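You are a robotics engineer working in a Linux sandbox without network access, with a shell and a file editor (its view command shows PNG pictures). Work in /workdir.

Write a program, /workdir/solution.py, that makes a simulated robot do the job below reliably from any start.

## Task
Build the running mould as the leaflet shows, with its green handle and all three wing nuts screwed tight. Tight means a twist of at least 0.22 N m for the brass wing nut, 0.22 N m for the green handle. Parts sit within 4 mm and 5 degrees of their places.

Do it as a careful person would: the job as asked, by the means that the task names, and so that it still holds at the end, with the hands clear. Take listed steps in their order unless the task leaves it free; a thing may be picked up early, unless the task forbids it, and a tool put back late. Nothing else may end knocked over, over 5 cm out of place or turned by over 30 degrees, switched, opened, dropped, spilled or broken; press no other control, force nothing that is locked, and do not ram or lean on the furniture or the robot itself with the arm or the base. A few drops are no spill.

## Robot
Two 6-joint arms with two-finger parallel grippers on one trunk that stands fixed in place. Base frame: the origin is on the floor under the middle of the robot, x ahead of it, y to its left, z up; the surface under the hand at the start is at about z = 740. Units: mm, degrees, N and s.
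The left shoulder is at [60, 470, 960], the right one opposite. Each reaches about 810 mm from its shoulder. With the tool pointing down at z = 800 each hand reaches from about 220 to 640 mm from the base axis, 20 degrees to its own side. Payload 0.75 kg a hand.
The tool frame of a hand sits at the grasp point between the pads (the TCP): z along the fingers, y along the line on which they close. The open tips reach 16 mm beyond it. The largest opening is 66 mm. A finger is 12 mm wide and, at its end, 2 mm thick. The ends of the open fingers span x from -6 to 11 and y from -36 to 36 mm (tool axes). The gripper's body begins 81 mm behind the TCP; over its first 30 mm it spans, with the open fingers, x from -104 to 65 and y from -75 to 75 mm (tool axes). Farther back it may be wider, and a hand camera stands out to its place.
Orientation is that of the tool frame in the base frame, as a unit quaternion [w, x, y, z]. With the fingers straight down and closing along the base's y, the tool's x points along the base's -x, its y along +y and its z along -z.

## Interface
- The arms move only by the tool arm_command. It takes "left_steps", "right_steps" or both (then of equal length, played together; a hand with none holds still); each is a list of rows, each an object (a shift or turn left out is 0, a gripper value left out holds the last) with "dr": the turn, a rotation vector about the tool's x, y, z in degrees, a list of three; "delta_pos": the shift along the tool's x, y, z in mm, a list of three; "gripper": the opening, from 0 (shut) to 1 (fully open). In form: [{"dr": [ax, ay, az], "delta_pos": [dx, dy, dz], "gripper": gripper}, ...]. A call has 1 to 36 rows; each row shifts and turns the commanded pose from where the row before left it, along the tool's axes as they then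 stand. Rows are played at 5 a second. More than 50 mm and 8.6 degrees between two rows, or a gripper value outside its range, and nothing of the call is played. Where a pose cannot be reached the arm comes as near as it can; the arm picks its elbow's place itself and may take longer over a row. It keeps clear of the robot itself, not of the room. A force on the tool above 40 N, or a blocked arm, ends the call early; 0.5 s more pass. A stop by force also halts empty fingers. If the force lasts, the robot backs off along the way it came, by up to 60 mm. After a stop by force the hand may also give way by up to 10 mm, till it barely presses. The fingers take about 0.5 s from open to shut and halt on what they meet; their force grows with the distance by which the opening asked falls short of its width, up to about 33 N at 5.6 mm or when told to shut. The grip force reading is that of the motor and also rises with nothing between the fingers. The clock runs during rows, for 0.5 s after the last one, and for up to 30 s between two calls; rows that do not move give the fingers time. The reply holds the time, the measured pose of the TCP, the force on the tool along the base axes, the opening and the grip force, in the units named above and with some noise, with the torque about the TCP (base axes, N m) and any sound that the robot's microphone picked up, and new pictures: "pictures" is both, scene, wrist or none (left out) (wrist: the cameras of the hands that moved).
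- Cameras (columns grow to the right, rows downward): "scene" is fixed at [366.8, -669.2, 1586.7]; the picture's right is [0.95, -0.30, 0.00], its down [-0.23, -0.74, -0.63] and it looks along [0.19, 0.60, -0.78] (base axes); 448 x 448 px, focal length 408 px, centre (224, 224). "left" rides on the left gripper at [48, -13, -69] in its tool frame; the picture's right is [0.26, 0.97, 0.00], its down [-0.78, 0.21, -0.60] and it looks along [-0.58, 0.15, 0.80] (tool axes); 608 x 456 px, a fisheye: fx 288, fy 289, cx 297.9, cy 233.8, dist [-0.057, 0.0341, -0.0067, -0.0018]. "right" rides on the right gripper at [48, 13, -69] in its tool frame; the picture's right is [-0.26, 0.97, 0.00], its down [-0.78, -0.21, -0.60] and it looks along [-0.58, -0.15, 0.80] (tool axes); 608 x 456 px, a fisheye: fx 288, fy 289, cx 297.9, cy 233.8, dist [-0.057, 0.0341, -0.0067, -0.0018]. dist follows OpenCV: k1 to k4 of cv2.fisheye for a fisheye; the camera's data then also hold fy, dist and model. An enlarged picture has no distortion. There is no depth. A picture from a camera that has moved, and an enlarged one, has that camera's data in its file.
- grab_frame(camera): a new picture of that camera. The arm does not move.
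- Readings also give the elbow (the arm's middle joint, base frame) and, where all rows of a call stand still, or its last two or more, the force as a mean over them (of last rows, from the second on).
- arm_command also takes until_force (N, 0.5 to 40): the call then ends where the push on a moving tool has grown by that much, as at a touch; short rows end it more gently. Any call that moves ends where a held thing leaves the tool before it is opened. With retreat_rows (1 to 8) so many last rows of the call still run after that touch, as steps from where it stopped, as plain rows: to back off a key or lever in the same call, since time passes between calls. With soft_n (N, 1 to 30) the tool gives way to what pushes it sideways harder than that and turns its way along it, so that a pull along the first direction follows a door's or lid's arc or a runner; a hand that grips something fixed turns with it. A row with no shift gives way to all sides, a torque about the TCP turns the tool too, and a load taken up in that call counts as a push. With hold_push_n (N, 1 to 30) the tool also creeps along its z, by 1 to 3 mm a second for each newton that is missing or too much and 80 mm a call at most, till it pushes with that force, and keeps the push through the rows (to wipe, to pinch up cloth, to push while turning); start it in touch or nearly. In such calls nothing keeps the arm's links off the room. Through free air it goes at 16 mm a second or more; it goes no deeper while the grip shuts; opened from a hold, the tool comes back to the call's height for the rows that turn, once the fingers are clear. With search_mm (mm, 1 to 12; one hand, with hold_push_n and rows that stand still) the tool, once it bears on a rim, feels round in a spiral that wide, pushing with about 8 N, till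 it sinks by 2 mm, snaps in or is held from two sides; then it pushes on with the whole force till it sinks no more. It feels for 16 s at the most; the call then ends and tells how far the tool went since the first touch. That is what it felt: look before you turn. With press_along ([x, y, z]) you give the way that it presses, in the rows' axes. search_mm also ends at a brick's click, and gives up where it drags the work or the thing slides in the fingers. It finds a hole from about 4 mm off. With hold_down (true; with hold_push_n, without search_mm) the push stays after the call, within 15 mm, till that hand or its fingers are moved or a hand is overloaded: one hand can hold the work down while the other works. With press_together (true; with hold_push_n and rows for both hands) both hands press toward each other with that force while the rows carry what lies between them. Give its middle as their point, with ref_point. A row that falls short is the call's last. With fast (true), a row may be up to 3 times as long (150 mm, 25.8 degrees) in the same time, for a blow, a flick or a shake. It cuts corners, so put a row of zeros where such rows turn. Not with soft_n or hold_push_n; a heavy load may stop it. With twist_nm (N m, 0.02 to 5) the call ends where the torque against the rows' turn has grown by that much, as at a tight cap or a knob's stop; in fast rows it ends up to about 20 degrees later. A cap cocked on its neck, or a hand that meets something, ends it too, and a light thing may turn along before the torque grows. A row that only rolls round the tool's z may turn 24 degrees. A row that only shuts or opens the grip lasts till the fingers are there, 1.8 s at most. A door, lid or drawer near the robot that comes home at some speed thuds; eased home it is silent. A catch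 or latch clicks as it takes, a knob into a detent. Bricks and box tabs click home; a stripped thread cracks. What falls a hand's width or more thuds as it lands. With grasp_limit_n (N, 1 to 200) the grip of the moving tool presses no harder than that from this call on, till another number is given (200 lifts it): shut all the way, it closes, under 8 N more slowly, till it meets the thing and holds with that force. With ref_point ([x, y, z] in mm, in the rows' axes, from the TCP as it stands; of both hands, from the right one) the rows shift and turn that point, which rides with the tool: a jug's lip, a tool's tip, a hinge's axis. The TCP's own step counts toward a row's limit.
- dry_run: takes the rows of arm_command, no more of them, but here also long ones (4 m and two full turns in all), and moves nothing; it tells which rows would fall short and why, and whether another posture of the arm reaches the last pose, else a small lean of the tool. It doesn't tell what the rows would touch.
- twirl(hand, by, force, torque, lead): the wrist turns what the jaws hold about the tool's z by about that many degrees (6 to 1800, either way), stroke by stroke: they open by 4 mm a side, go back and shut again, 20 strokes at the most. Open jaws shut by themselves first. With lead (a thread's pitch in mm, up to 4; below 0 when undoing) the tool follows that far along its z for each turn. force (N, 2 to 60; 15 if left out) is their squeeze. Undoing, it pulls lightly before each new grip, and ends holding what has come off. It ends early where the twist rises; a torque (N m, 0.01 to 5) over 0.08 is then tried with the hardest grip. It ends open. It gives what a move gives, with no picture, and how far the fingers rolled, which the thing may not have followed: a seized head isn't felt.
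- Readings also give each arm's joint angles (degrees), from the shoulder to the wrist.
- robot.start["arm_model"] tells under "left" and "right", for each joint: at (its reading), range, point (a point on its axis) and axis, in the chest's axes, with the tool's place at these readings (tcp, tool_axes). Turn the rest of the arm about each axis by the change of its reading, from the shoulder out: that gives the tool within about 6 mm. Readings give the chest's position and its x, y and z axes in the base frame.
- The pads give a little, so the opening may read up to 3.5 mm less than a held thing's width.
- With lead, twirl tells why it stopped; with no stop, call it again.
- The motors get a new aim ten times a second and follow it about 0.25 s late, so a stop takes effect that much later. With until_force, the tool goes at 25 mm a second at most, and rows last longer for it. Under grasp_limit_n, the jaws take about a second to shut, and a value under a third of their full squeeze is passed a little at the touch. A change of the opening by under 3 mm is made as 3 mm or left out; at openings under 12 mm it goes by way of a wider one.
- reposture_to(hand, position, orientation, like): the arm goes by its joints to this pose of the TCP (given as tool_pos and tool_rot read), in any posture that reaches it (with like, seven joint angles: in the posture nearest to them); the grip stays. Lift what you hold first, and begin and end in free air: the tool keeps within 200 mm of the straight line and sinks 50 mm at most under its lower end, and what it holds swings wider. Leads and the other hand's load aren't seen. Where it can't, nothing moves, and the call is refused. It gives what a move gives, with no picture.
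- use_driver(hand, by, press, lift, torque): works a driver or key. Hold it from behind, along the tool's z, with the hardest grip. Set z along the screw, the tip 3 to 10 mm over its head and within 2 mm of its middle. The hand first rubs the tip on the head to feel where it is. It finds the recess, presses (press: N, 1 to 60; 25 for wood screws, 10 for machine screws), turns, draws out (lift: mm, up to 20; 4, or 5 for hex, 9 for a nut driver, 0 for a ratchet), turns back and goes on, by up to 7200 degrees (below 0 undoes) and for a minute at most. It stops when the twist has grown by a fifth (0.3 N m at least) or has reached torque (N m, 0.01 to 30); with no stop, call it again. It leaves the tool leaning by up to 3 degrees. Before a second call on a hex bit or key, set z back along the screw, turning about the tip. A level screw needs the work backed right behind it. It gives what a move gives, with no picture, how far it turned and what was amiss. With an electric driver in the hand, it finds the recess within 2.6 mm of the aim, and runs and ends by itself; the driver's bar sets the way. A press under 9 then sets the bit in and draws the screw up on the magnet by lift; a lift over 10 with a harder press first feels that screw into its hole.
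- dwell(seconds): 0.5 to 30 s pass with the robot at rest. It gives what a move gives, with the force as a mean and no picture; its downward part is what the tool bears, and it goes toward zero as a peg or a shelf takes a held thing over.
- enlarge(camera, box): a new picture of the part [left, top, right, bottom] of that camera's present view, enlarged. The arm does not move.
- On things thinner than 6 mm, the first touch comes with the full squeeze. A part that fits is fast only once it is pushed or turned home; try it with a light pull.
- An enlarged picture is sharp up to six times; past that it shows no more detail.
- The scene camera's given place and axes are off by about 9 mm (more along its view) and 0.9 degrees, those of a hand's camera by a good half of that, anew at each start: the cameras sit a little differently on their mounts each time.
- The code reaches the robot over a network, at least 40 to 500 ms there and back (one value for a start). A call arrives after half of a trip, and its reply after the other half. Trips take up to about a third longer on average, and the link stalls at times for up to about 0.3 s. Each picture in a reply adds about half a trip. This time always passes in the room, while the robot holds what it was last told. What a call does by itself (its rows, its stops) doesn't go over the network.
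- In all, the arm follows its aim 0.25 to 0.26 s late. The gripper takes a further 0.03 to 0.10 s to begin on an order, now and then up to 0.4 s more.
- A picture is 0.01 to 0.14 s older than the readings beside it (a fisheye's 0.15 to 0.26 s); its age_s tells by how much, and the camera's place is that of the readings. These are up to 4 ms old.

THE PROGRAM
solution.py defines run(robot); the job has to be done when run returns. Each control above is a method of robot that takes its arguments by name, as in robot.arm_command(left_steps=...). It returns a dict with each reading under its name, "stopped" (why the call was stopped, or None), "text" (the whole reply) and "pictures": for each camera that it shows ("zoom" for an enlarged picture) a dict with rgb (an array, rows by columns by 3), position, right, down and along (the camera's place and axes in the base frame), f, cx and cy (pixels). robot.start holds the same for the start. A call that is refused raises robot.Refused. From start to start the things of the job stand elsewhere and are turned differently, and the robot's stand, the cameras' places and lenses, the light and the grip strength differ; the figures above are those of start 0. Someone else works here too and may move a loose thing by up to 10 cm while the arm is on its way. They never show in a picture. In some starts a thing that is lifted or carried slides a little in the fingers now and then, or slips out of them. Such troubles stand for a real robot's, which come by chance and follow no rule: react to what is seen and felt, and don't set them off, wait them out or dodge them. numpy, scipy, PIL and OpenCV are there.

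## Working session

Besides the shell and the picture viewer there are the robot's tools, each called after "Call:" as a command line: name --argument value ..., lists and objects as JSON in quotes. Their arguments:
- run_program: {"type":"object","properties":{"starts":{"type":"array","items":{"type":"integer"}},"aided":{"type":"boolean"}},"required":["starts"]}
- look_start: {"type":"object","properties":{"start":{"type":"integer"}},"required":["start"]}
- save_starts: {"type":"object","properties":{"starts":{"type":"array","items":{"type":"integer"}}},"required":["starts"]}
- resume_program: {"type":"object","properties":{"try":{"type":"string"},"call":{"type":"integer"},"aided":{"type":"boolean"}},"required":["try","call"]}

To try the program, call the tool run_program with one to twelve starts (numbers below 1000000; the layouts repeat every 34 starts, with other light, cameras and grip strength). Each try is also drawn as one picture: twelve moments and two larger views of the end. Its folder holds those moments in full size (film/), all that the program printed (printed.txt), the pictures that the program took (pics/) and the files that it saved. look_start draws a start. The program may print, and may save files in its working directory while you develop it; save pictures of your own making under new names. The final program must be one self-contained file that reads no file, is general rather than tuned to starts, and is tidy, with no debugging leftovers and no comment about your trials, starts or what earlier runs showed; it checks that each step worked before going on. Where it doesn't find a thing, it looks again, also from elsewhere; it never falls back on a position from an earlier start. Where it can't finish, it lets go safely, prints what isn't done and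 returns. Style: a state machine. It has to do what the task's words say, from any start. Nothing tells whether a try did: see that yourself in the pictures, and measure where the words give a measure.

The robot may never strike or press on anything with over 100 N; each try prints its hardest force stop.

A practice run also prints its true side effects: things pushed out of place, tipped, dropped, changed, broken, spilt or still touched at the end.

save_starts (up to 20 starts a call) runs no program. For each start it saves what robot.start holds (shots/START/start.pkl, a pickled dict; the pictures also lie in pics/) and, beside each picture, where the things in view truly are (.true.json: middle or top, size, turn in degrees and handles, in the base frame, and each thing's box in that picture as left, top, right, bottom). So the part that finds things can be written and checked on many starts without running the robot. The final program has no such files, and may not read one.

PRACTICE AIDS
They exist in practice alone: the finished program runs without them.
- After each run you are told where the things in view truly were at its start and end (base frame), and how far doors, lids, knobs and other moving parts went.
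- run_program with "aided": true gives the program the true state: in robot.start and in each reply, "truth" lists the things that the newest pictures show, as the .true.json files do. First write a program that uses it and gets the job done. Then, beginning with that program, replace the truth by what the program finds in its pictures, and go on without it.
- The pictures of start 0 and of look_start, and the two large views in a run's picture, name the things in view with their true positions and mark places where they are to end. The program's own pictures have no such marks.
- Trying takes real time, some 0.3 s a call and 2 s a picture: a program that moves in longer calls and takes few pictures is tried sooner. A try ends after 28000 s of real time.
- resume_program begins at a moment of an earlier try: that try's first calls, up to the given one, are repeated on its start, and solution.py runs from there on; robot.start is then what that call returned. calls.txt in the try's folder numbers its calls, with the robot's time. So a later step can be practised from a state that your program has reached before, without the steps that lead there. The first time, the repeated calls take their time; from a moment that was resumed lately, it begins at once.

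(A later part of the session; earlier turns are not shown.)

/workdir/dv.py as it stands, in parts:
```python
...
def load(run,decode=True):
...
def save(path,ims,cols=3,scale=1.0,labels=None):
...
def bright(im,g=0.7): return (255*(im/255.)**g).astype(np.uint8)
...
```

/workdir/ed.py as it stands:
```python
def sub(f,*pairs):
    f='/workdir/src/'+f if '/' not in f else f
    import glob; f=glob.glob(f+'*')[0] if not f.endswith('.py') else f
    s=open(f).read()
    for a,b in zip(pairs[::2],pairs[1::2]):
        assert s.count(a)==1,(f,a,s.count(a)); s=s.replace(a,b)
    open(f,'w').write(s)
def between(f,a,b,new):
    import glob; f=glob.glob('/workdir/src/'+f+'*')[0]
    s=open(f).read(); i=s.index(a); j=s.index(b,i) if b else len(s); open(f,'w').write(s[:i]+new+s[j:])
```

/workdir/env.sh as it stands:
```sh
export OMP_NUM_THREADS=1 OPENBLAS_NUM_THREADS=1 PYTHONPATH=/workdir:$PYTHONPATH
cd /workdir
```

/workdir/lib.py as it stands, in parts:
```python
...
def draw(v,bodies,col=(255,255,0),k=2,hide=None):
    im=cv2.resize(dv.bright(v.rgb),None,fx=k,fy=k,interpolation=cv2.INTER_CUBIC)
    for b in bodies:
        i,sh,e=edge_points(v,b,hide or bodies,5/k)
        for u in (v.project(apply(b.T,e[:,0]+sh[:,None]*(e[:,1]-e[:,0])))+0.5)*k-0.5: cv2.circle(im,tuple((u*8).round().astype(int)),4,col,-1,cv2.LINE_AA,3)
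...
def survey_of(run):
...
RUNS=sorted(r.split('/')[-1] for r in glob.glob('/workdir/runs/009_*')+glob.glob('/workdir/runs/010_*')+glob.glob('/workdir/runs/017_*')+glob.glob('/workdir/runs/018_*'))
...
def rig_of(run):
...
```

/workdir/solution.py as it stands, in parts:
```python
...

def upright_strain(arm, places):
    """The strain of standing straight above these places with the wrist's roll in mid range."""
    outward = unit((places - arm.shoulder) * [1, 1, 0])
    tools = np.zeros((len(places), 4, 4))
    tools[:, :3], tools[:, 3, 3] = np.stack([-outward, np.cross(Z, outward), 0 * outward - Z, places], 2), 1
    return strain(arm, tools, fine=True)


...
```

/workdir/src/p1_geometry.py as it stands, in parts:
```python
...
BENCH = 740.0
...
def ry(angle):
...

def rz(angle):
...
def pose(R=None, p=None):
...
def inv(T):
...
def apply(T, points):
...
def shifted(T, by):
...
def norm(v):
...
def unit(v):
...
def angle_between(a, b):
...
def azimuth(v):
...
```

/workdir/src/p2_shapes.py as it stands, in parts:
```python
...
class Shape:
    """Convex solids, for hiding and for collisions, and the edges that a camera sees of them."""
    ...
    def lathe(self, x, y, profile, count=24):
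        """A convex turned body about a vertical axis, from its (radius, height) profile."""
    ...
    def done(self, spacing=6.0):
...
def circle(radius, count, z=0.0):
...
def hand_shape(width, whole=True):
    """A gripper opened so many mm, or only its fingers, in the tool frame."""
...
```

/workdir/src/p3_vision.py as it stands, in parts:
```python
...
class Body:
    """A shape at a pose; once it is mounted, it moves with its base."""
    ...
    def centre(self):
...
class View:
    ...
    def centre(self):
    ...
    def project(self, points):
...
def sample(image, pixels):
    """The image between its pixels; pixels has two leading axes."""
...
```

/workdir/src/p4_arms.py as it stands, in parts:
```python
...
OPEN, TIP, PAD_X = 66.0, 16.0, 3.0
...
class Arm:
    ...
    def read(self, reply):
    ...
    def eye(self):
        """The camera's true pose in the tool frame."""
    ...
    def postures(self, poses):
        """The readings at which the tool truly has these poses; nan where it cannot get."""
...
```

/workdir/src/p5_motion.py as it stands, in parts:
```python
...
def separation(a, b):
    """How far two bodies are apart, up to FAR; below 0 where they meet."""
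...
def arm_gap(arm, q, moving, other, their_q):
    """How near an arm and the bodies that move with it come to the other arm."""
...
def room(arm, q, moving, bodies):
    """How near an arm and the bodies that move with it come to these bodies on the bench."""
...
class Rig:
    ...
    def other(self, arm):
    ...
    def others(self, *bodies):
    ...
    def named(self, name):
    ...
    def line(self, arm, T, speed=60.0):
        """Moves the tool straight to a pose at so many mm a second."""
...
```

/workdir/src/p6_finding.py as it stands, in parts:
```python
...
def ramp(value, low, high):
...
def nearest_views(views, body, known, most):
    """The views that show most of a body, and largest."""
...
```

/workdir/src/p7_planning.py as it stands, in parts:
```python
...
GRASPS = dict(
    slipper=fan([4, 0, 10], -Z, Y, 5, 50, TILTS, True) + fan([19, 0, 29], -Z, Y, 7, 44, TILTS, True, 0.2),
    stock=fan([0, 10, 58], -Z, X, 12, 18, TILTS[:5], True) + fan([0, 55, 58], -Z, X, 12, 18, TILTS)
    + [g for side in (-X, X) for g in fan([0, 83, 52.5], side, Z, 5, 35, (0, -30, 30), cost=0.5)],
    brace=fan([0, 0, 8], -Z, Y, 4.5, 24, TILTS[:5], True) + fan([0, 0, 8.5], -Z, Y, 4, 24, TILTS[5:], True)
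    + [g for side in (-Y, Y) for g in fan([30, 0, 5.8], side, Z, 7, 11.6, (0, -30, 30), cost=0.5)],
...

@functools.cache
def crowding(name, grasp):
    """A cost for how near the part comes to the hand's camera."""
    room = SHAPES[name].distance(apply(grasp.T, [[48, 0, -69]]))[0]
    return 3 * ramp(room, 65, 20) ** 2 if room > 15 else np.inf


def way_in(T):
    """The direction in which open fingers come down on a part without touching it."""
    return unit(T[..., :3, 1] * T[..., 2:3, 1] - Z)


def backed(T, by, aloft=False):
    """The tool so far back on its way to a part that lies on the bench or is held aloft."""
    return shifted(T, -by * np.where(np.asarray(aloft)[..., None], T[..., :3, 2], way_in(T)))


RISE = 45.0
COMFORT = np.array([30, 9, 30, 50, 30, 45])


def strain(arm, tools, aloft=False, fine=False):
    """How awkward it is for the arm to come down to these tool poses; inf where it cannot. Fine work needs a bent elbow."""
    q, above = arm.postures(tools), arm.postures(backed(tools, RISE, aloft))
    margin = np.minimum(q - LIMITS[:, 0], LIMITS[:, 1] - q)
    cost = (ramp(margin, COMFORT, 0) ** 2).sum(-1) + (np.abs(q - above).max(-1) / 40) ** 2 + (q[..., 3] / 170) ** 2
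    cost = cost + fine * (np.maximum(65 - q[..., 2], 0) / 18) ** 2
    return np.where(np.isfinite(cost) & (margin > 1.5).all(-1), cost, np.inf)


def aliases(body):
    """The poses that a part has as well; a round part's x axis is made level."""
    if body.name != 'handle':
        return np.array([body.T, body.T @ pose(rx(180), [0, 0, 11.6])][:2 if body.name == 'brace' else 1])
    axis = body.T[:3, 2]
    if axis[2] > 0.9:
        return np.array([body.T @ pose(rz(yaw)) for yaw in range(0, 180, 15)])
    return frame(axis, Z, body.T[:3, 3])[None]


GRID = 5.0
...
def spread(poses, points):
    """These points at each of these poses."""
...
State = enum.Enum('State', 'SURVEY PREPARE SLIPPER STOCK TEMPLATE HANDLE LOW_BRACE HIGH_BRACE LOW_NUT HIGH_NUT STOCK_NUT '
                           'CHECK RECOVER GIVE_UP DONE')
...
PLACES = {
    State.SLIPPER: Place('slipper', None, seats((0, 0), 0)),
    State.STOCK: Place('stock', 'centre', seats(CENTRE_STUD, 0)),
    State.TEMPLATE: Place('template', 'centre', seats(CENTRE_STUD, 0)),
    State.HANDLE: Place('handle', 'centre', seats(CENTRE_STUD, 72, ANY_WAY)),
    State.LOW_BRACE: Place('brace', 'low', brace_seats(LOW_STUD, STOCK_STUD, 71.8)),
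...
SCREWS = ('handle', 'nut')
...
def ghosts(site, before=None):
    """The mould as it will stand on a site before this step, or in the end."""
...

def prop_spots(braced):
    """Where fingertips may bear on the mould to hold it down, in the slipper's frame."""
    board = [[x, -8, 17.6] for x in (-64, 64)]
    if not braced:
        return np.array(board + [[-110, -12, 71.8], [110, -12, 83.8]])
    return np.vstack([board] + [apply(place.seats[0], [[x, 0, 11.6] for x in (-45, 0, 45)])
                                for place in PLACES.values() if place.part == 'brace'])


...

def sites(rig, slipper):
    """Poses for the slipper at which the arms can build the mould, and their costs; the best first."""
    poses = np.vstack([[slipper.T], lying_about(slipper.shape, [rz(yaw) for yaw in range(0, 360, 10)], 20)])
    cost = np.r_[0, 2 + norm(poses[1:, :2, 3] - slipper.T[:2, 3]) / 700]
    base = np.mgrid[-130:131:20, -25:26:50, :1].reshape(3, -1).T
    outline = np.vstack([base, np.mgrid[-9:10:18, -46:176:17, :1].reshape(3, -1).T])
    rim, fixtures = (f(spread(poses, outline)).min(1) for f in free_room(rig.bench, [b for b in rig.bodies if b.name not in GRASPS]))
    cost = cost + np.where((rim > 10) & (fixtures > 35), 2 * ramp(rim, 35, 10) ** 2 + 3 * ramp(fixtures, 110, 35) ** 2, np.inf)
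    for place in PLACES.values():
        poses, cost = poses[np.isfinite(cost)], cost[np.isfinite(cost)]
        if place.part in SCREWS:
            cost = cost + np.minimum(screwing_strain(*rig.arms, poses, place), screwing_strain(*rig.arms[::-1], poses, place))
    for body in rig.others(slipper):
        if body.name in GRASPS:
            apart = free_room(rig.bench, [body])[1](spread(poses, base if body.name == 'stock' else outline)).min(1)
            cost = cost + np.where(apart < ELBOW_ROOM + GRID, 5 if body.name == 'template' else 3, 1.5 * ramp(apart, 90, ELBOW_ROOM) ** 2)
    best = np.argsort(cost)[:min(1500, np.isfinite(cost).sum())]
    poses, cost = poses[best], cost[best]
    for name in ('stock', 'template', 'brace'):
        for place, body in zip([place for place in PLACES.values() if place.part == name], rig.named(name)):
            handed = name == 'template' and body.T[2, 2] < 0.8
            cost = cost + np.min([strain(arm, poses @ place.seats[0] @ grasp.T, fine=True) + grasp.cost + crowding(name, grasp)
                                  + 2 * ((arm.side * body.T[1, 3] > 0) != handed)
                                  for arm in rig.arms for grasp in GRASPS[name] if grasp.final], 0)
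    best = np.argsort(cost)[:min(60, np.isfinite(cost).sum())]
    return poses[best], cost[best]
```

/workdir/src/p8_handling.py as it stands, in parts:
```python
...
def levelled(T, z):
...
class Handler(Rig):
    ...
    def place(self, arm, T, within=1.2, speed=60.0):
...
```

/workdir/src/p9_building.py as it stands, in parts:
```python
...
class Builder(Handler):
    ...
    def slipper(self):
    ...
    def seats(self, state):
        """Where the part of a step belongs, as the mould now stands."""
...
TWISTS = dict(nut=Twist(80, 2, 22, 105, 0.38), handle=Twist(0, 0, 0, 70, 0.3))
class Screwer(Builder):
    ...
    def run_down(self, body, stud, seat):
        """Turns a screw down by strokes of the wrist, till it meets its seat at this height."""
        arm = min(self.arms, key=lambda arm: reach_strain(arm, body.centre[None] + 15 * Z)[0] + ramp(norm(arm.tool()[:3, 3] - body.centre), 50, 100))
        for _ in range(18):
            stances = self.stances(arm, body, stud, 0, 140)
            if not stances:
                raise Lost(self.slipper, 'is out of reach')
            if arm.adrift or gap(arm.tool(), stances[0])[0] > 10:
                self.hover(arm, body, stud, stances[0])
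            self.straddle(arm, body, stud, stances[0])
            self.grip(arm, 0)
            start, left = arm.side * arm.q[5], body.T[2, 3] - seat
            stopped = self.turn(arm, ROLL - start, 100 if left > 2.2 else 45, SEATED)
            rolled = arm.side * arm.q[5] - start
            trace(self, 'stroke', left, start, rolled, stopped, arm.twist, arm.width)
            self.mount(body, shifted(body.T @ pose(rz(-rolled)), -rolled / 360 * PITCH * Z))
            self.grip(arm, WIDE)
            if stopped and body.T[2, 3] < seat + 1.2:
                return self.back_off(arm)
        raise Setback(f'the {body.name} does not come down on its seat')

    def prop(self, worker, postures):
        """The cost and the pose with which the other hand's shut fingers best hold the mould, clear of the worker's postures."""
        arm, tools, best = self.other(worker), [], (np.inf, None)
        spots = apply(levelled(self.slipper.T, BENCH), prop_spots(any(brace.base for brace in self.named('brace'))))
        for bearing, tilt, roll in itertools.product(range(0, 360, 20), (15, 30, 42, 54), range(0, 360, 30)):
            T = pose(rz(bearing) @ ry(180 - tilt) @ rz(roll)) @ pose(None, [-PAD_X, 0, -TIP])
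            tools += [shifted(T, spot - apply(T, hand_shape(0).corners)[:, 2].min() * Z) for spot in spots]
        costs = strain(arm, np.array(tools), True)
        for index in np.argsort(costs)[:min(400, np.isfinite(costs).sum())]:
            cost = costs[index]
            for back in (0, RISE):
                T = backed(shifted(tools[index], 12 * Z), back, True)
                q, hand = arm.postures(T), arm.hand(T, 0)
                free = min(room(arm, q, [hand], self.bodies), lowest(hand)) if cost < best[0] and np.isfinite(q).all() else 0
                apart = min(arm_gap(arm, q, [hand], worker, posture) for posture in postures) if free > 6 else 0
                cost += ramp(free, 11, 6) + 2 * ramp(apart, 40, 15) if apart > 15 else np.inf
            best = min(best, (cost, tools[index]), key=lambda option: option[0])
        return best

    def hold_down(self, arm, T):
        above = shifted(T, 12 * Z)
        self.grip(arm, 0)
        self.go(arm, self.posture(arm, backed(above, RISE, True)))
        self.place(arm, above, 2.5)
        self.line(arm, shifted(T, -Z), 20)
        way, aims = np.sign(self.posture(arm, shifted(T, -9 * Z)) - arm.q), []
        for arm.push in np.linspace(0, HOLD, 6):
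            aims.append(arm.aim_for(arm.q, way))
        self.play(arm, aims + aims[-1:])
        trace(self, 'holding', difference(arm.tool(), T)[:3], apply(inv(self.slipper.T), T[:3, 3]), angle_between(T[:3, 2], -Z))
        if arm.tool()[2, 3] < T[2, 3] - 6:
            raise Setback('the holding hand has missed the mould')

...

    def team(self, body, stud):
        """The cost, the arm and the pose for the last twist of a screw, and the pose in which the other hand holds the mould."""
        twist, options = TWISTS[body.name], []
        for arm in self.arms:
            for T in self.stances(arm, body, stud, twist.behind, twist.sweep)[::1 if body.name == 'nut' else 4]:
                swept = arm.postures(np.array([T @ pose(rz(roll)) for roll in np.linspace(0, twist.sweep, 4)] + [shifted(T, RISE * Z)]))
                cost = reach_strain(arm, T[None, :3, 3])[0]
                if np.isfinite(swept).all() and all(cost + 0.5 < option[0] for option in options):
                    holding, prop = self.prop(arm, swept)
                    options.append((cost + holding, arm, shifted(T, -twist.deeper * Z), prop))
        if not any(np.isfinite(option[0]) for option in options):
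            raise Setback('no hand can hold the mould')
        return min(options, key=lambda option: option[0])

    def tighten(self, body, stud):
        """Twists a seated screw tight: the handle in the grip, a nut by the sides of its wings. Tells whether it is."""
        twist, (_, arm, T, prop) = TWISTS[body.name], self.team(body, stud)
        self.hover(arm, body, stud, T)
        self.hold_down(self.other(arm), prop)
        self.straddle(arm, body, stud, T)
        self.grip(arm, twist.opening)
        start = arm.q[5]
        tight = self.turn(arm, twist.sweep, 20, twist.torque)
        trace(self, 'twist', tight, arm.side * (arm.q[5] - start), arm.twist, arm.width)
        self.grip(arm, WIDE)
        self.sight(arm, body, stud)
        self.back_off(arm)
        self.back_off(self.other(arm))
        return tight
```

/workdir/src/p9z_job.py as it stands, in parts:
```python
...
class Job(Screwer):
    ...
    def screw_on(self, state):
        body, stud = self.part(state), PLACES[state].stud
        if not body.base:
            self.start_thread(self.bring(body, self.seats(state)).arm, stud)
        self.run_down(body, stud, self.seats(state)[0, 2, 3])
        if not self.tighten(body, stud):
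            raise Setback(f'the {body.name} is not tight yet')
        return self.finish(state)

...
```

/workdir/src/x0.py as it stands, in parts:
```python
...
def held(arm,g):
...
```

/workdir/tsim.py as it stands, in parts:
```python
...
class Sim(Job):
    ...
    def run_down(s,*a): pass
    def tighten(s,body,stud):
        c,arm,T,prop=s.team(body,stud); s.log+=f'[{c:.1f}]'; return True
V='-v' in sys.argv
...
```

```bash
. /workdir/env.sh; python - <<'E'
from ed import *
between('p7','def prop_spots(','def sites(','''@functools.cache
def props(state):
    """Tool poses, in the slipper's frame, in which shut fingertips hold the mould down while a hand turns this screw."""
    random, mould, found = np.random.default_rng(0), ghosts(np.eye(4), State(state.value + 1)), []
    turning = Shape().lathe(0, 0, [(45, 0), (65, 75)]).lathe(0, 0, [(100, 85), (100, 400)]).done(20)
    mould.append(Body('', turning, shifted(mould[-1].T, 15 * Z * (state is State.HANDLE))))
    spots = [[x, y, 17.6] for x in (-64, 64) for y in (-10, 10)]
    if state is State.HANDLE:
        spots += [[x, y, top] for x, top in ((-117, 71.8), (117, 83.8)) for y in (-12, 12)]
    else:
        spots += [[0, -35, 70], [0, 75, 72]] + [apply(body.T, [x, 0, 11.6]) for body in mould if body.name == 'brace' for x in (-50, 0, 50)]
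    while len(found) < 300:
        T = pose(rz(random.uniform(0, 360)) @ ry(random.uniform(122, 165)) @ rz(random.uniform(0, 360))) @ pose(None, [-PAD_X, 0, -TIP])
        T = shifted(T, spots[random.integers(len(spots))] - apply(T, hand_shape(0).corners)[:, 2].min() * Z)
        hands = [Body('', hand_shape(0), backed(shifted(T, rise * Z), back, True)) for rise, back in ((6, 0), (12, 25), (12, RISE))]
        if all(separation(hand, body) > 5 and apply(hand.T, hand.shape.corners)[:, 2].min() > 15 for hand in hands for body in mould):
            found.append(T)
    return np.array(found)


def upright_strain(arm, places):
    """The strain of standing straight above these places with the wrist's roll in mid range."""
    outward = unit((places - arm.shoulder) * [1, 1, 0])
    tools = np.zeros((len(places), 4, 4))
    tools[:, :3], tools[:, 3, 3] = np.stack([-outward, np.cross(Z, outward), 0 * outward - Z, places], 2), 1
    return strain(arm, tools, fine=True)


def screwing_strain(rig, sites, state, held):
    """How awkward it is on each site for one arm to turn a screw, and for the other to hold the mould if it is to be held."""
    screws, costs = spread(sites, PLACES[state].seats[:1, :3, 3] + (37 if state is State.HANDLE else 22) * Z)[:, 0], []
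    for arm in rig.arms:
        costs.append(2 * upright_strain(arm, screws))
        able = np.isfinite(costs[-1])
        if held and able.any():
            costs[-1][able] += np.min([strain(rig.other(arm), sites[able] @ T, True) for T in props(state)[:150]], 0)
    return np.minimum(*costs)


''')
sub('p7','''    for place in PLACES.values():
        poses, cost = poses[np.isfinite(cost)], cost[np.isfinite(cost)]
        if place.part in SCREWS:
            cost = cost + np.minimum(screwing_strain(*rig.arms, poses, place), screwing_strain(*rig.arms[::-1], poses, place))
''','''    poses, cost = poses[np.isfinite(cost)], cost[np.isfinite(cost)]
''','''    best = np.argsort(cost)[:min(1500, np.isfinite(cost).sum())]
    poses, cost = poses[best], cost[best]
''','''    screws = [state for state, place in PLACES.items() if place.part in SCREWS]
    bound = cost + sum(screwing_strain(rig, poses, state, False) for state in screws)
    best = np.argsort(bound)[:min(3000, np.isfinite(bound).sum())]
    poses, cost = poses[best], cost[best] + sum(screwing_strain(rig, poses[best], state, True) for state in screws)
''')
between('p9','    def prop(self','    def hold_down(','''    def prop(self, state, worker, postures):
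        """The cost and the pose with which the other hand best holds the mould, clear of the worker's postures."""
        arm, tools, best = self.other(worker), levelled(self.slipper.T, BENCH) @ props(state), (np.inf, None)
        for cost, T in sorted(zip(strain(arm, tools, True), tools), key=lambda option: option[0]):
            for back in (0, RISE):
                above = backed(shifted(T, 12 * Z), back, True)
                q, hand = arm.postures(above), [arm.hand(above, 0)]
                free = room(arm, q, hand, self.bodies) if cost < best[0] and np.isfinite(q).all() else 0
                apart = min(arm_gap(arm, q, hand, worker, posture) for posture in postures) if free > 4 else 0
                cost += ramp(free, 11, 4) + ramp(apart, 40, 15) if apart > 15 else np.inf
            best = min(best, (cost, T), key=lambda option: option[0])
        return best

''')
s=open('src/p9_building.py').read().replace('reach_strain','upright_strain').replace("def team(self, body, stud):","def team(self, state, body):").replace("twist, options = TWISTS[body.name], []","twist, stud, options = TWISTS[body.name], PLACES[state].stud, []").replace("self.prop(arm, swept)","self.prop(state, arm, swept)").replace("def tighten(self, body, stud):","def tighten(self, state, body):").replace("twist, (_, arm, T, prop) = TWISTS[body.name], self.team(body, stud)","twist, stud, (_, arm, T, prop) = TWISTS[body.name], PLACES[state].stud, self.team(state, body)")
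open('src/p9_building.py','w').write(s)
sub('p9z',"self.tighten(body, stud)","self.tighten(state, body)")
sub('/workdir/tsim.py',"def tighten(s,body,stud):","def tighten(s,state,body):","s.team(body,stud)","s.team(state,body)")
E
cat > tmp/t3.py <<'E'
from lib import *
for st in (State.HANDLE,State.LOW_NUT,State.HIGH_NUT,State.STOCK_NUT):
    t=time.time(); P=props(st); print(st,f'{time.time()-t:.1f}s',collections.Counter(tuple(map(int,apply(T,[3,0,16])[:2].round())) for T in P))
E
timeout 300 python tmp/t3.py; timeout 300 python tsim.py 'n in (1,3)' -v
```

```text
State.HANDLE 4.2s Counter({(117, -12): 85, (-117, -12): 80, (-117, 12): 70, (117, 12): 65})
State.LOW_NUT 2.7s Counter({(86, 31): 98, (55, 70): 87, (24, 109): 68, (0, -35): 19, (-24, 109): 16, (-55, 70): 5, (64, -10): 5, (0, 75): 2})
State.HIGH_NUT 3.1s Counter({(-86, 31): 82, (-55, 70): 79, (-24, 109): 63, (24, 109): 35, (0, 75): 20, (0, -35): 11, (55, 70): 6, (-64, -10): 3, (-64, 10): 1})
State.STOCK_NUT 5.8s Counter({(0, -35): 131, (86, 31): 51, (-86, 31): 51, (-64, -10): 20, (64, -10): 18, (-55, 70): 12, (55, 70): 7, (-64, 10): 6, (64, 10): 4})
slipper False 3.7 lS(343,25|t0) lG(300,120|t0)
brace True 5.1 lS(537,52|t30) lD(580,480|t30)
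nut True 6.5 rS(483,-57|t44) rD(460,40|t45)
nut True 5.0 lS(460,40|t0) lD(420,280|t0)
stock False 2.4 lS(475,205|t0) lG(308,121|t0)
template False 2.1 lS(293,393|t0) lG(308,121|t0)
handle False 8.0 rS(445,-208|t41) rD(460,40|t38) lD(460,40|t0) lG(308,121|t0)
brace False 2.1 lS(580,480|t0) lG(359,186|t0)
brace False 3.2 rS(571,-389|t30) rG(378,78|t30)
nut False 2.1 lS(420,280|t0) lG(281,228|t0)
nut False 5.4 rS(301,-309|t46) rD(340,-280|t45) rD(340,-280|t0) rG(319,12|t0)
nut False inf 
1 47s [300. 120.] -80 site 5.1 sl4 br~5 nu~6 nu~5 | st2l te2l ha8ddl[0.3] br2l br3r nu2l[0.1] nu5ddr[0.2] nuinf !!! there is no free way to move the nut
slipper False 3.9 rS(385,19|t0) rG(340,-80|t0)
nut True 8.4 rS(469,-243|t23) rD(580,-270|t25)
nut True 6.2 rS(443,-308|t47) rD(300,160|t45)
stock False 4.4 lS(544,145|t30) lG(348,-81|t30)
template False 5.1 lS(599,485|t12) lA(429,-23|t74) rA(429,-23|t17) rG(348,-81|t30)
handle False 5.1 rS(446,-349|t43) rD(460,-280|t38) rD(460,-280|t0) rG(348,-81|t0)
brace False inf 
3 14s [340. -80.] -100 site 4.7 sl4 nu~8 nu~6 | st4l te5Hr ha5ddr[0.2] brinf !!! there is no free way to move the brace
```

```bash
. /workdir/env.sh; cat > tmp/t4.py <<'E'
from lib import *
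for n,name in ((1,'nut'),(3,'brace'),(0,'nut'),(6,'brace'),(9,'brace')):
    rig=rig_of([r for r in RUNS if r.endswith(f'start{n}')][0]); rig.__class__=Job
    for a in rig.arms: a.push=0.
    for b in rig.named(name):
        rows=[]
        for g in GRASPS[name]:
            for A in aliases(b):
                T=A@g.T; h=(hand_shape(round(g.opening)).corners@T[2,:3]).min()+T[2,3]-BENCH
                for a in rig.arms:
                    s=strain(a,T[None])[0]
                    if h>0.3 and abs(T[2,1])<0.75 and np.isfinite(s): rows.append((round(s,1),a.name[0],round(angle_between(T[:3,2],-Z)),round(room(a,a.postures(T),[a.hand(T,g.opening)],rig.others(b)))))
        print(n,name,b.centre.round(),round(azimuth(b.T[:3,0])),b.T[2,:3].round(1),sorted(rows)[:6])
E
timeout 300 python tmp/t4.py | sed 's/np.float64//g'
```

```text
1 nut [475. -62. 748.] -60 [0. 1. 0.] [((0.1), 'r', 1, 39), ((0.1), 'r', 24, 20), ((0.4), 'r', 24, 7), ((0.8), 'r', 1, 30), ((1.2), 'r', 44, 3), ((1.2), 'r', 44, 7)]
1 nut [ 309. -314.  748.] 58 [-0.  1. -0.] [((0.1), 'r', 1, 40), ((0.1), 'r', 1, 40), ((0.1), 'r', 26, 40), ((0.3), 'r', 24, 40), ((0.3), 'r', 24, 40), ((0.3), 'r', 44, 40)]
1 nut [572. -83. 747.] -160 [ 0.  1. -0.] []
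3 brace [ 590. -456.  746.] -52 [-0. -0.  1.] [((0.0), 'r', 0, 40), ((0.0), 'r', 0, 40), ((0.0), 'r', 15, 40), ((0.0), 'r', 15, 40), ((0.0), 'r', 15, 40), ((0.1), 'r', 15, 40)]
3 brace [ 615. -123.  746.] -62 [-0.  0.  1.] []
0 nut [ 676. -380.  747.] -175 [ 0.  1. -0.] []
0 nut [ 369. -420.  747.] -66 [-0.  1. -0.] [((0.0), 'r', 25, 36), ((0.1), 'r', 1, 40), ((0.7), 'r', 1, 40), ((3.1), 'r', 25, 40), ((3.5), 'r', 25, 40)]
0 nut [365.  56. 748.] -103 [0. 1. 0.] [((0.0), 'l', 0, 33), ((0.1), 'l', 0, 29), ((0.1), 'l', 25, 37), ((0.1), 'l', 25, 37), ((0.3), 'l', 25, 9), ((0.3), 'l', 45, 40)]
6 brace [ 683. -308.  746.] 99 [-0. -0.  1.] []
6 brace [ 484. -199.  746.] 2 [ 0. -0.  1.] [((0.0), 'r', 0, 33), ((0.0), 'r', 15, 26), ((0.0), 'r', 15, 39), ((0.1), 'r', 15, 40), ((0.3), 'r', 0, 34), ((0.3), 'r', 30, 39)]
9 brace [ 668. -111.  746.] -107 [-0.  0.  1.] []
9 brace [ 715. -250.  746.] 180 [ 0. -0.  1.] [((0.3), 'r', 45, 14), ((0.3), 'r', 45, 14)]
```

```bash
. /workdir/env.sh; cat > tmp/t4.py <<'E'
from lib import *
for run in RUNS:
    rig=rig_of(run); rig.__class__=Job; n=run.split('start')[1]; out=[]
    for a in rig.arms: a.push=0.
    for b in rig.bodies:
        if b.name not in GRASPS: continue
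        rows=[]
        for g in GRASPS[b.name]:
            for A in aliases(b):
                T=A@g.T; h=(hand_shape(round(g.opening)).corners@T[2,:3]).min()+T[2,3]-BENCH
                for a in rig.arms:
                    s=strain(a,T[None])[0]
                    if h>0.3 and abs(T[2,1])<0.75 and np.isfinite(s): rows.append((s+g.cost+crowding(b.name,g),room(a,a.postures(T),[a.hand(T,g.opening)],rig.others(b))))
        best=min([s+2*ramp(r,10,1)**2 for s,r in rows if r>1],default=np.inf)
        if best>2.5:
            arm=min(rig.arms,key=lambda a:norm(a.shoulder-b.centre)); v=(b.centre-arm.shoulder)[:2]
            ax=b.T[:3,1] if b.name in('stock','template') else b.T[:3,2] if b.name=='handle' else b.T[:3,0]
            off=(azimuth(ax)-azimuth(v)+90)%180-90
            out.append(f"{b.name[:3]}[{best:.1f} d{norm(v):.0f} o{off:.0f}{' blocked' if rows and best>9 else ''}]")
    if out: print(n,*out)
E
timeout 580 python tmp/t4.py
```

```text
0 nut[inf d623 o-4]
1 nut[inf d642 o-17]
3 bra[inf d654 o86]
4 nut[inf d729 o-9]
5 tem[inf d511 o66 blocked]
6 bra[inf d643 o85]
7 bra[inf d661 o84]
9 bra[inf d706 o43]
10 nut[inf d703 o13]
11 nut[inf d673 o-42]
13 bra[inf d668 o53] tem[inf d570 o1 blocked]
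14 tem[inf d294 o5 blocked]
16 bra[3.5 d690 o34] nut[inf d696 o22]
20 bra[inf d624 o-75] tem[inf d486 o28 blocked]
23 bra[inf d682 o-79]
25 han[inf d615 o-50 blocked] nut[inf d617 o10]
26 bra[inf d631 o90] nut[inf d634 o78]
28 han[inf d616 o73]
29 tem[inf d439 o16 blocked] han[inf d638 o73]
30 han[inf d644 o-65]
31 han[inf d722 o67]
32 nut[inf d652 o-3]
```

```bash
. /workdir/env.sh; cat > tmp/t5.py <<'E'
from lib import *
ims=[]
for n in (5,13,14,20,29,25):
    run=[r for r in RUNS if r.endswith(f'start{n}')][0]; rig=rig_of(run); A,V,L=survey_of(run)
    b=rig.named('template' if n!=25 else 'handle')[0]; r=rig.named('rest')[0]
    print(n,b.centre.round(),'up in part frame',b.T[2,:3].round(2),'sep',[(o.name,round(separation(b,o))) for o in rig.others(b) if separation(b,o)<39],'rel',apply(inv(r.T),b.centre).round(),round(azimuth((inv(r.T)@b.T)[:3,1])))
    for v in nearest_views(V,b,rig.others(b),2):
        im=draw(v,[b,r],k=2,hide=rig.bodies); c=(v.project(b.centre)*2).astype(int); im=cv2.copyMakeBorder(im,250,250,250,250,0); ims.append(im[c[1]+30:c[1]+470,c[0]+30:c[0]+470])
dv.save('tmp/a.png',ims,4,0.9,[str(n) for n in (5,13,14,20,29,25) for _ in 'ab'])
E
timeout 300 python tmp/t5.py
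```

```text
5 [519. 246. 750.] up in part frame [0.86 0.   0.5 ] sep [('stock', 32), ('rest', 1)] rel [54. 90. 11.] 116
13 [622. 375. 745.] up in part frame [ 0.94 -0.01  0.33] sep [('rest', 14)] rel [-75.  78.   5.] 78
14 [351. 429. 744.] up in part frame [ 0.94 -0.    0.35] sep [('rest', 7)] rel [-81. -37.   5.] 87
20 [506. 277. 744.] up in part frame [ 0.95 -0.    0.32] sep [('stock', 3), ('slipper', 31)] rel [-179.  -72.    5.] -86
29 [485. 359. 754.] up in part frame [0.83 0.01 0.56] sep [('stock', 29), ('rest', 5)] rel [-50.  -2.  14.] -90
25 [ 593. -163.  756.] up in part frame [0.   0.98 0.22] sep [] rel [430. 315.  17.] -100
```

View /workdir/tmp/a.png

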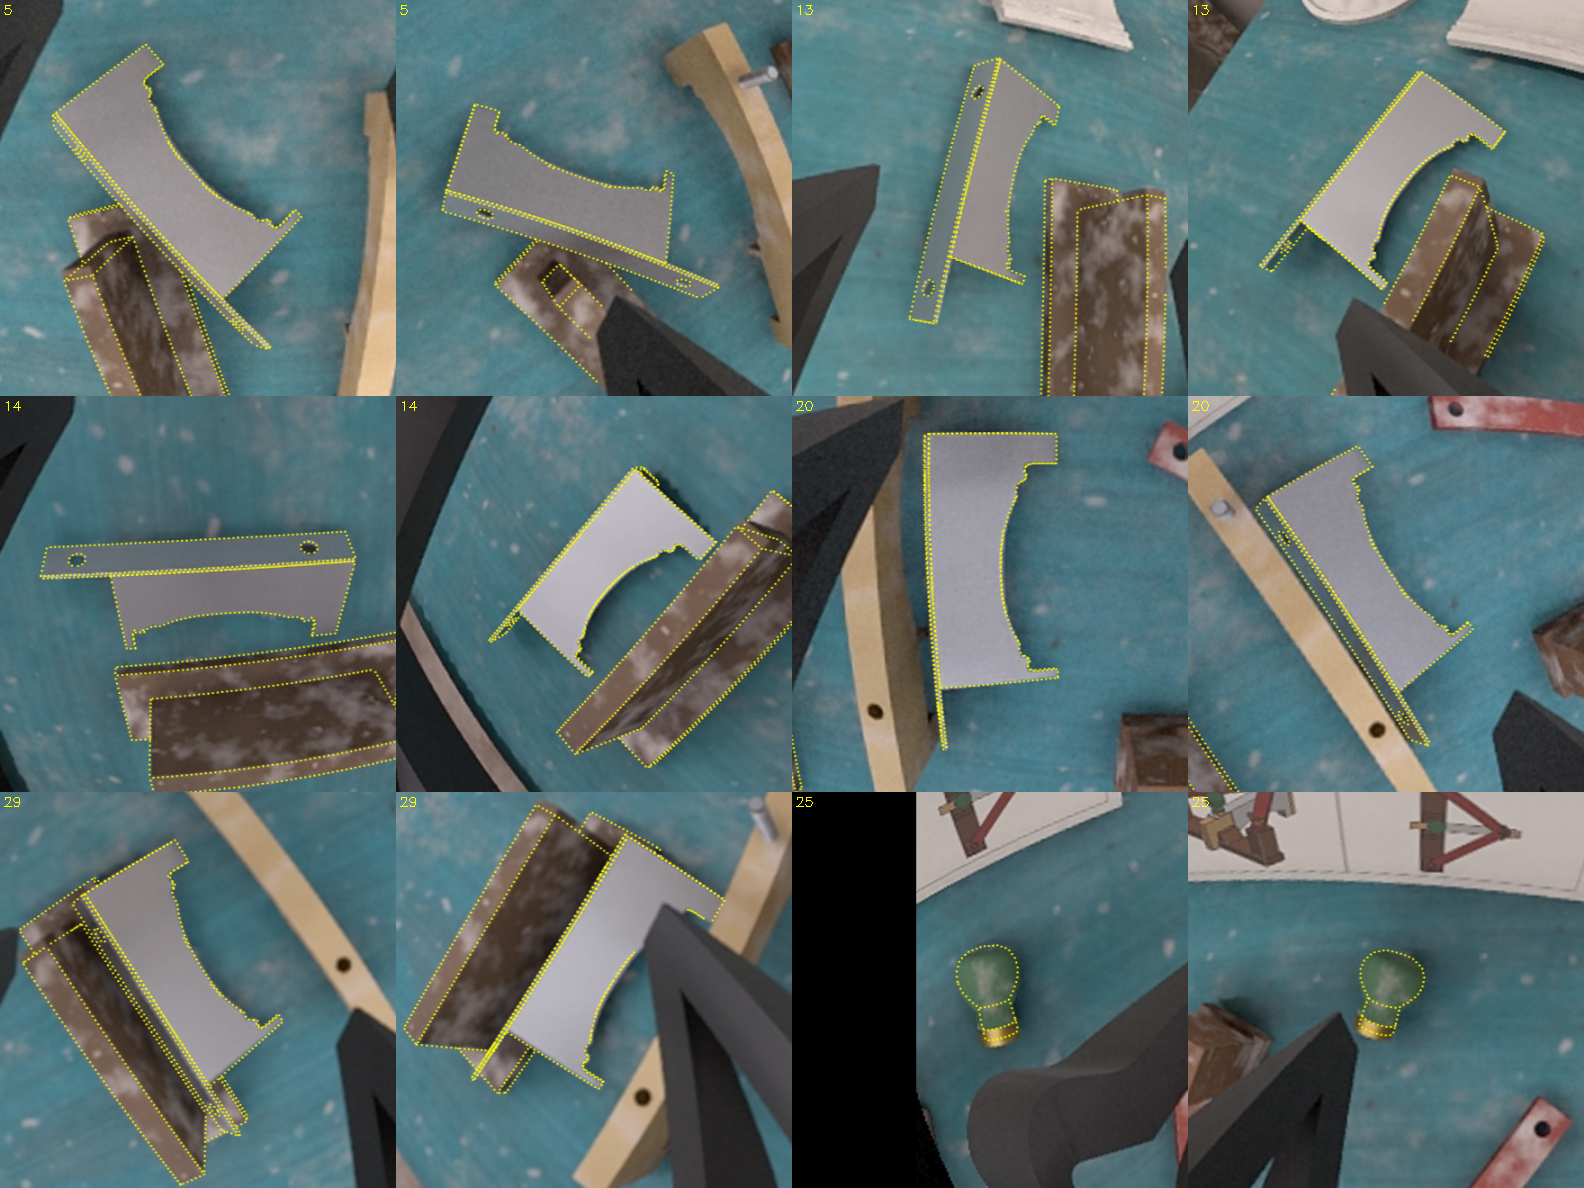

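```bash
. /workdir/env.sh; python - <<'E'
import json,glob
for f in sorted(glob.glob('shots/[0-3]/pics/*scene.true.json')):
    d=json.load(open(f)); d=d if isinstance(d,list) else d.get('things',d)
    print([{k:v for k,v in t.items() if k!='box'} for t in d if 'handle' in t['name']])
E
cat > tmp/t6.py <<'E'
from lib import *
from scipy.optimize import least_squares
rows=[]
for run in RUNS[:34:2]:
    rig=rig_of(run); A,V,L=survey_of(run); b=rig.named('handle')[0]
    for v in nearest_views(V,b,rig.others(b),3):
        ax=b.T[:3,2]; to=unit(b.centre-v.centre)
        if abs(ax@to)<0.22:
            side=unit(np.cross(ax,to)); g=np.mgrid[-12:54:0.2,-24:24:0.2]
            P=b.T[:3,3]+g[0][...,None]*ax+g[1][...,None]*side
            rows.append((norm(b.centre-v.centre),sample(v.rgb,v.project(P))[::-1].astype(np.float32)))
rows.sort(key=lambda r:r[0]); print(len(rows),[round(r[0]) for r in rows])
ims=[r[1] for r in rows[:3]]+[np.mean([r[1] for r in rows],0)]
out=[]
for im in ims:
    im=cv2.resize(dv.bright(im.astype(np.uint8)),None,fx=2,fy=2,interpolation=cv2.INTER_CUBIC)
    for z in range(-10,54,5): cv2.line(im,(0,int((54-z)*10)),(12,int((54-z)*10)),(255,255,255),1); cv2.putText(im,str(z),(14,int((54-z)*10)+4),0,0.4,(255,255,255))
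    for r,z in [(10,0),(10,5),(9.3, 16), (13, 20), (16.5, 25), (18, 30), (17.5, 35), (14.5, 40), (9, 43), (1, 44)]:
        for s in(-1,1): cv2.circle(im,(int((24+s*r)*10),int((54-z)*10)),2,(255,0,0),-1)
    out.append(im)
dv.save('tmp/a.png',out,4,0.85,list('1234'))
E
timeout 400 python tmp/t6.py
```

```text
[{'name': 'green handle', 'centre': [621.0, -153.0, 757.0], 'size': [36.0, 36.0, 44.0], 'yaw': 7.0, 'tilt': 77, 'foot_top_z': [734.0, 779.0]}]
[{'name': 'green handle', 'centre': [433.0, -220.0, 757.0], 'size': [36.0, 36.0, 44.0], 'yaw': 34.0, 'tilt': 77, 'foot_top_z': [734.0, 779.0]}]
[{'name': 'green handle', 'centre': [584.0, -313.0, 757.0], 'size': [36.0, 36.0, 44.0], 'yaw': 69.0, 'tilt': 77, 'foot_top_z': [734.0, 779.0]}]
[{'name': 'green handle', 'centre': [434.0, -368.0, 757.0], 'size': [36.0, 36.0, 44.0], 'yaw': 63.0, 'tilt': 77, 'foot_top_z': [734.0, 779.0]}]
14 [274, 280, 280, 285, 289, 299, 303, 304, 308, 324, 330, 331, 333, 362]
```

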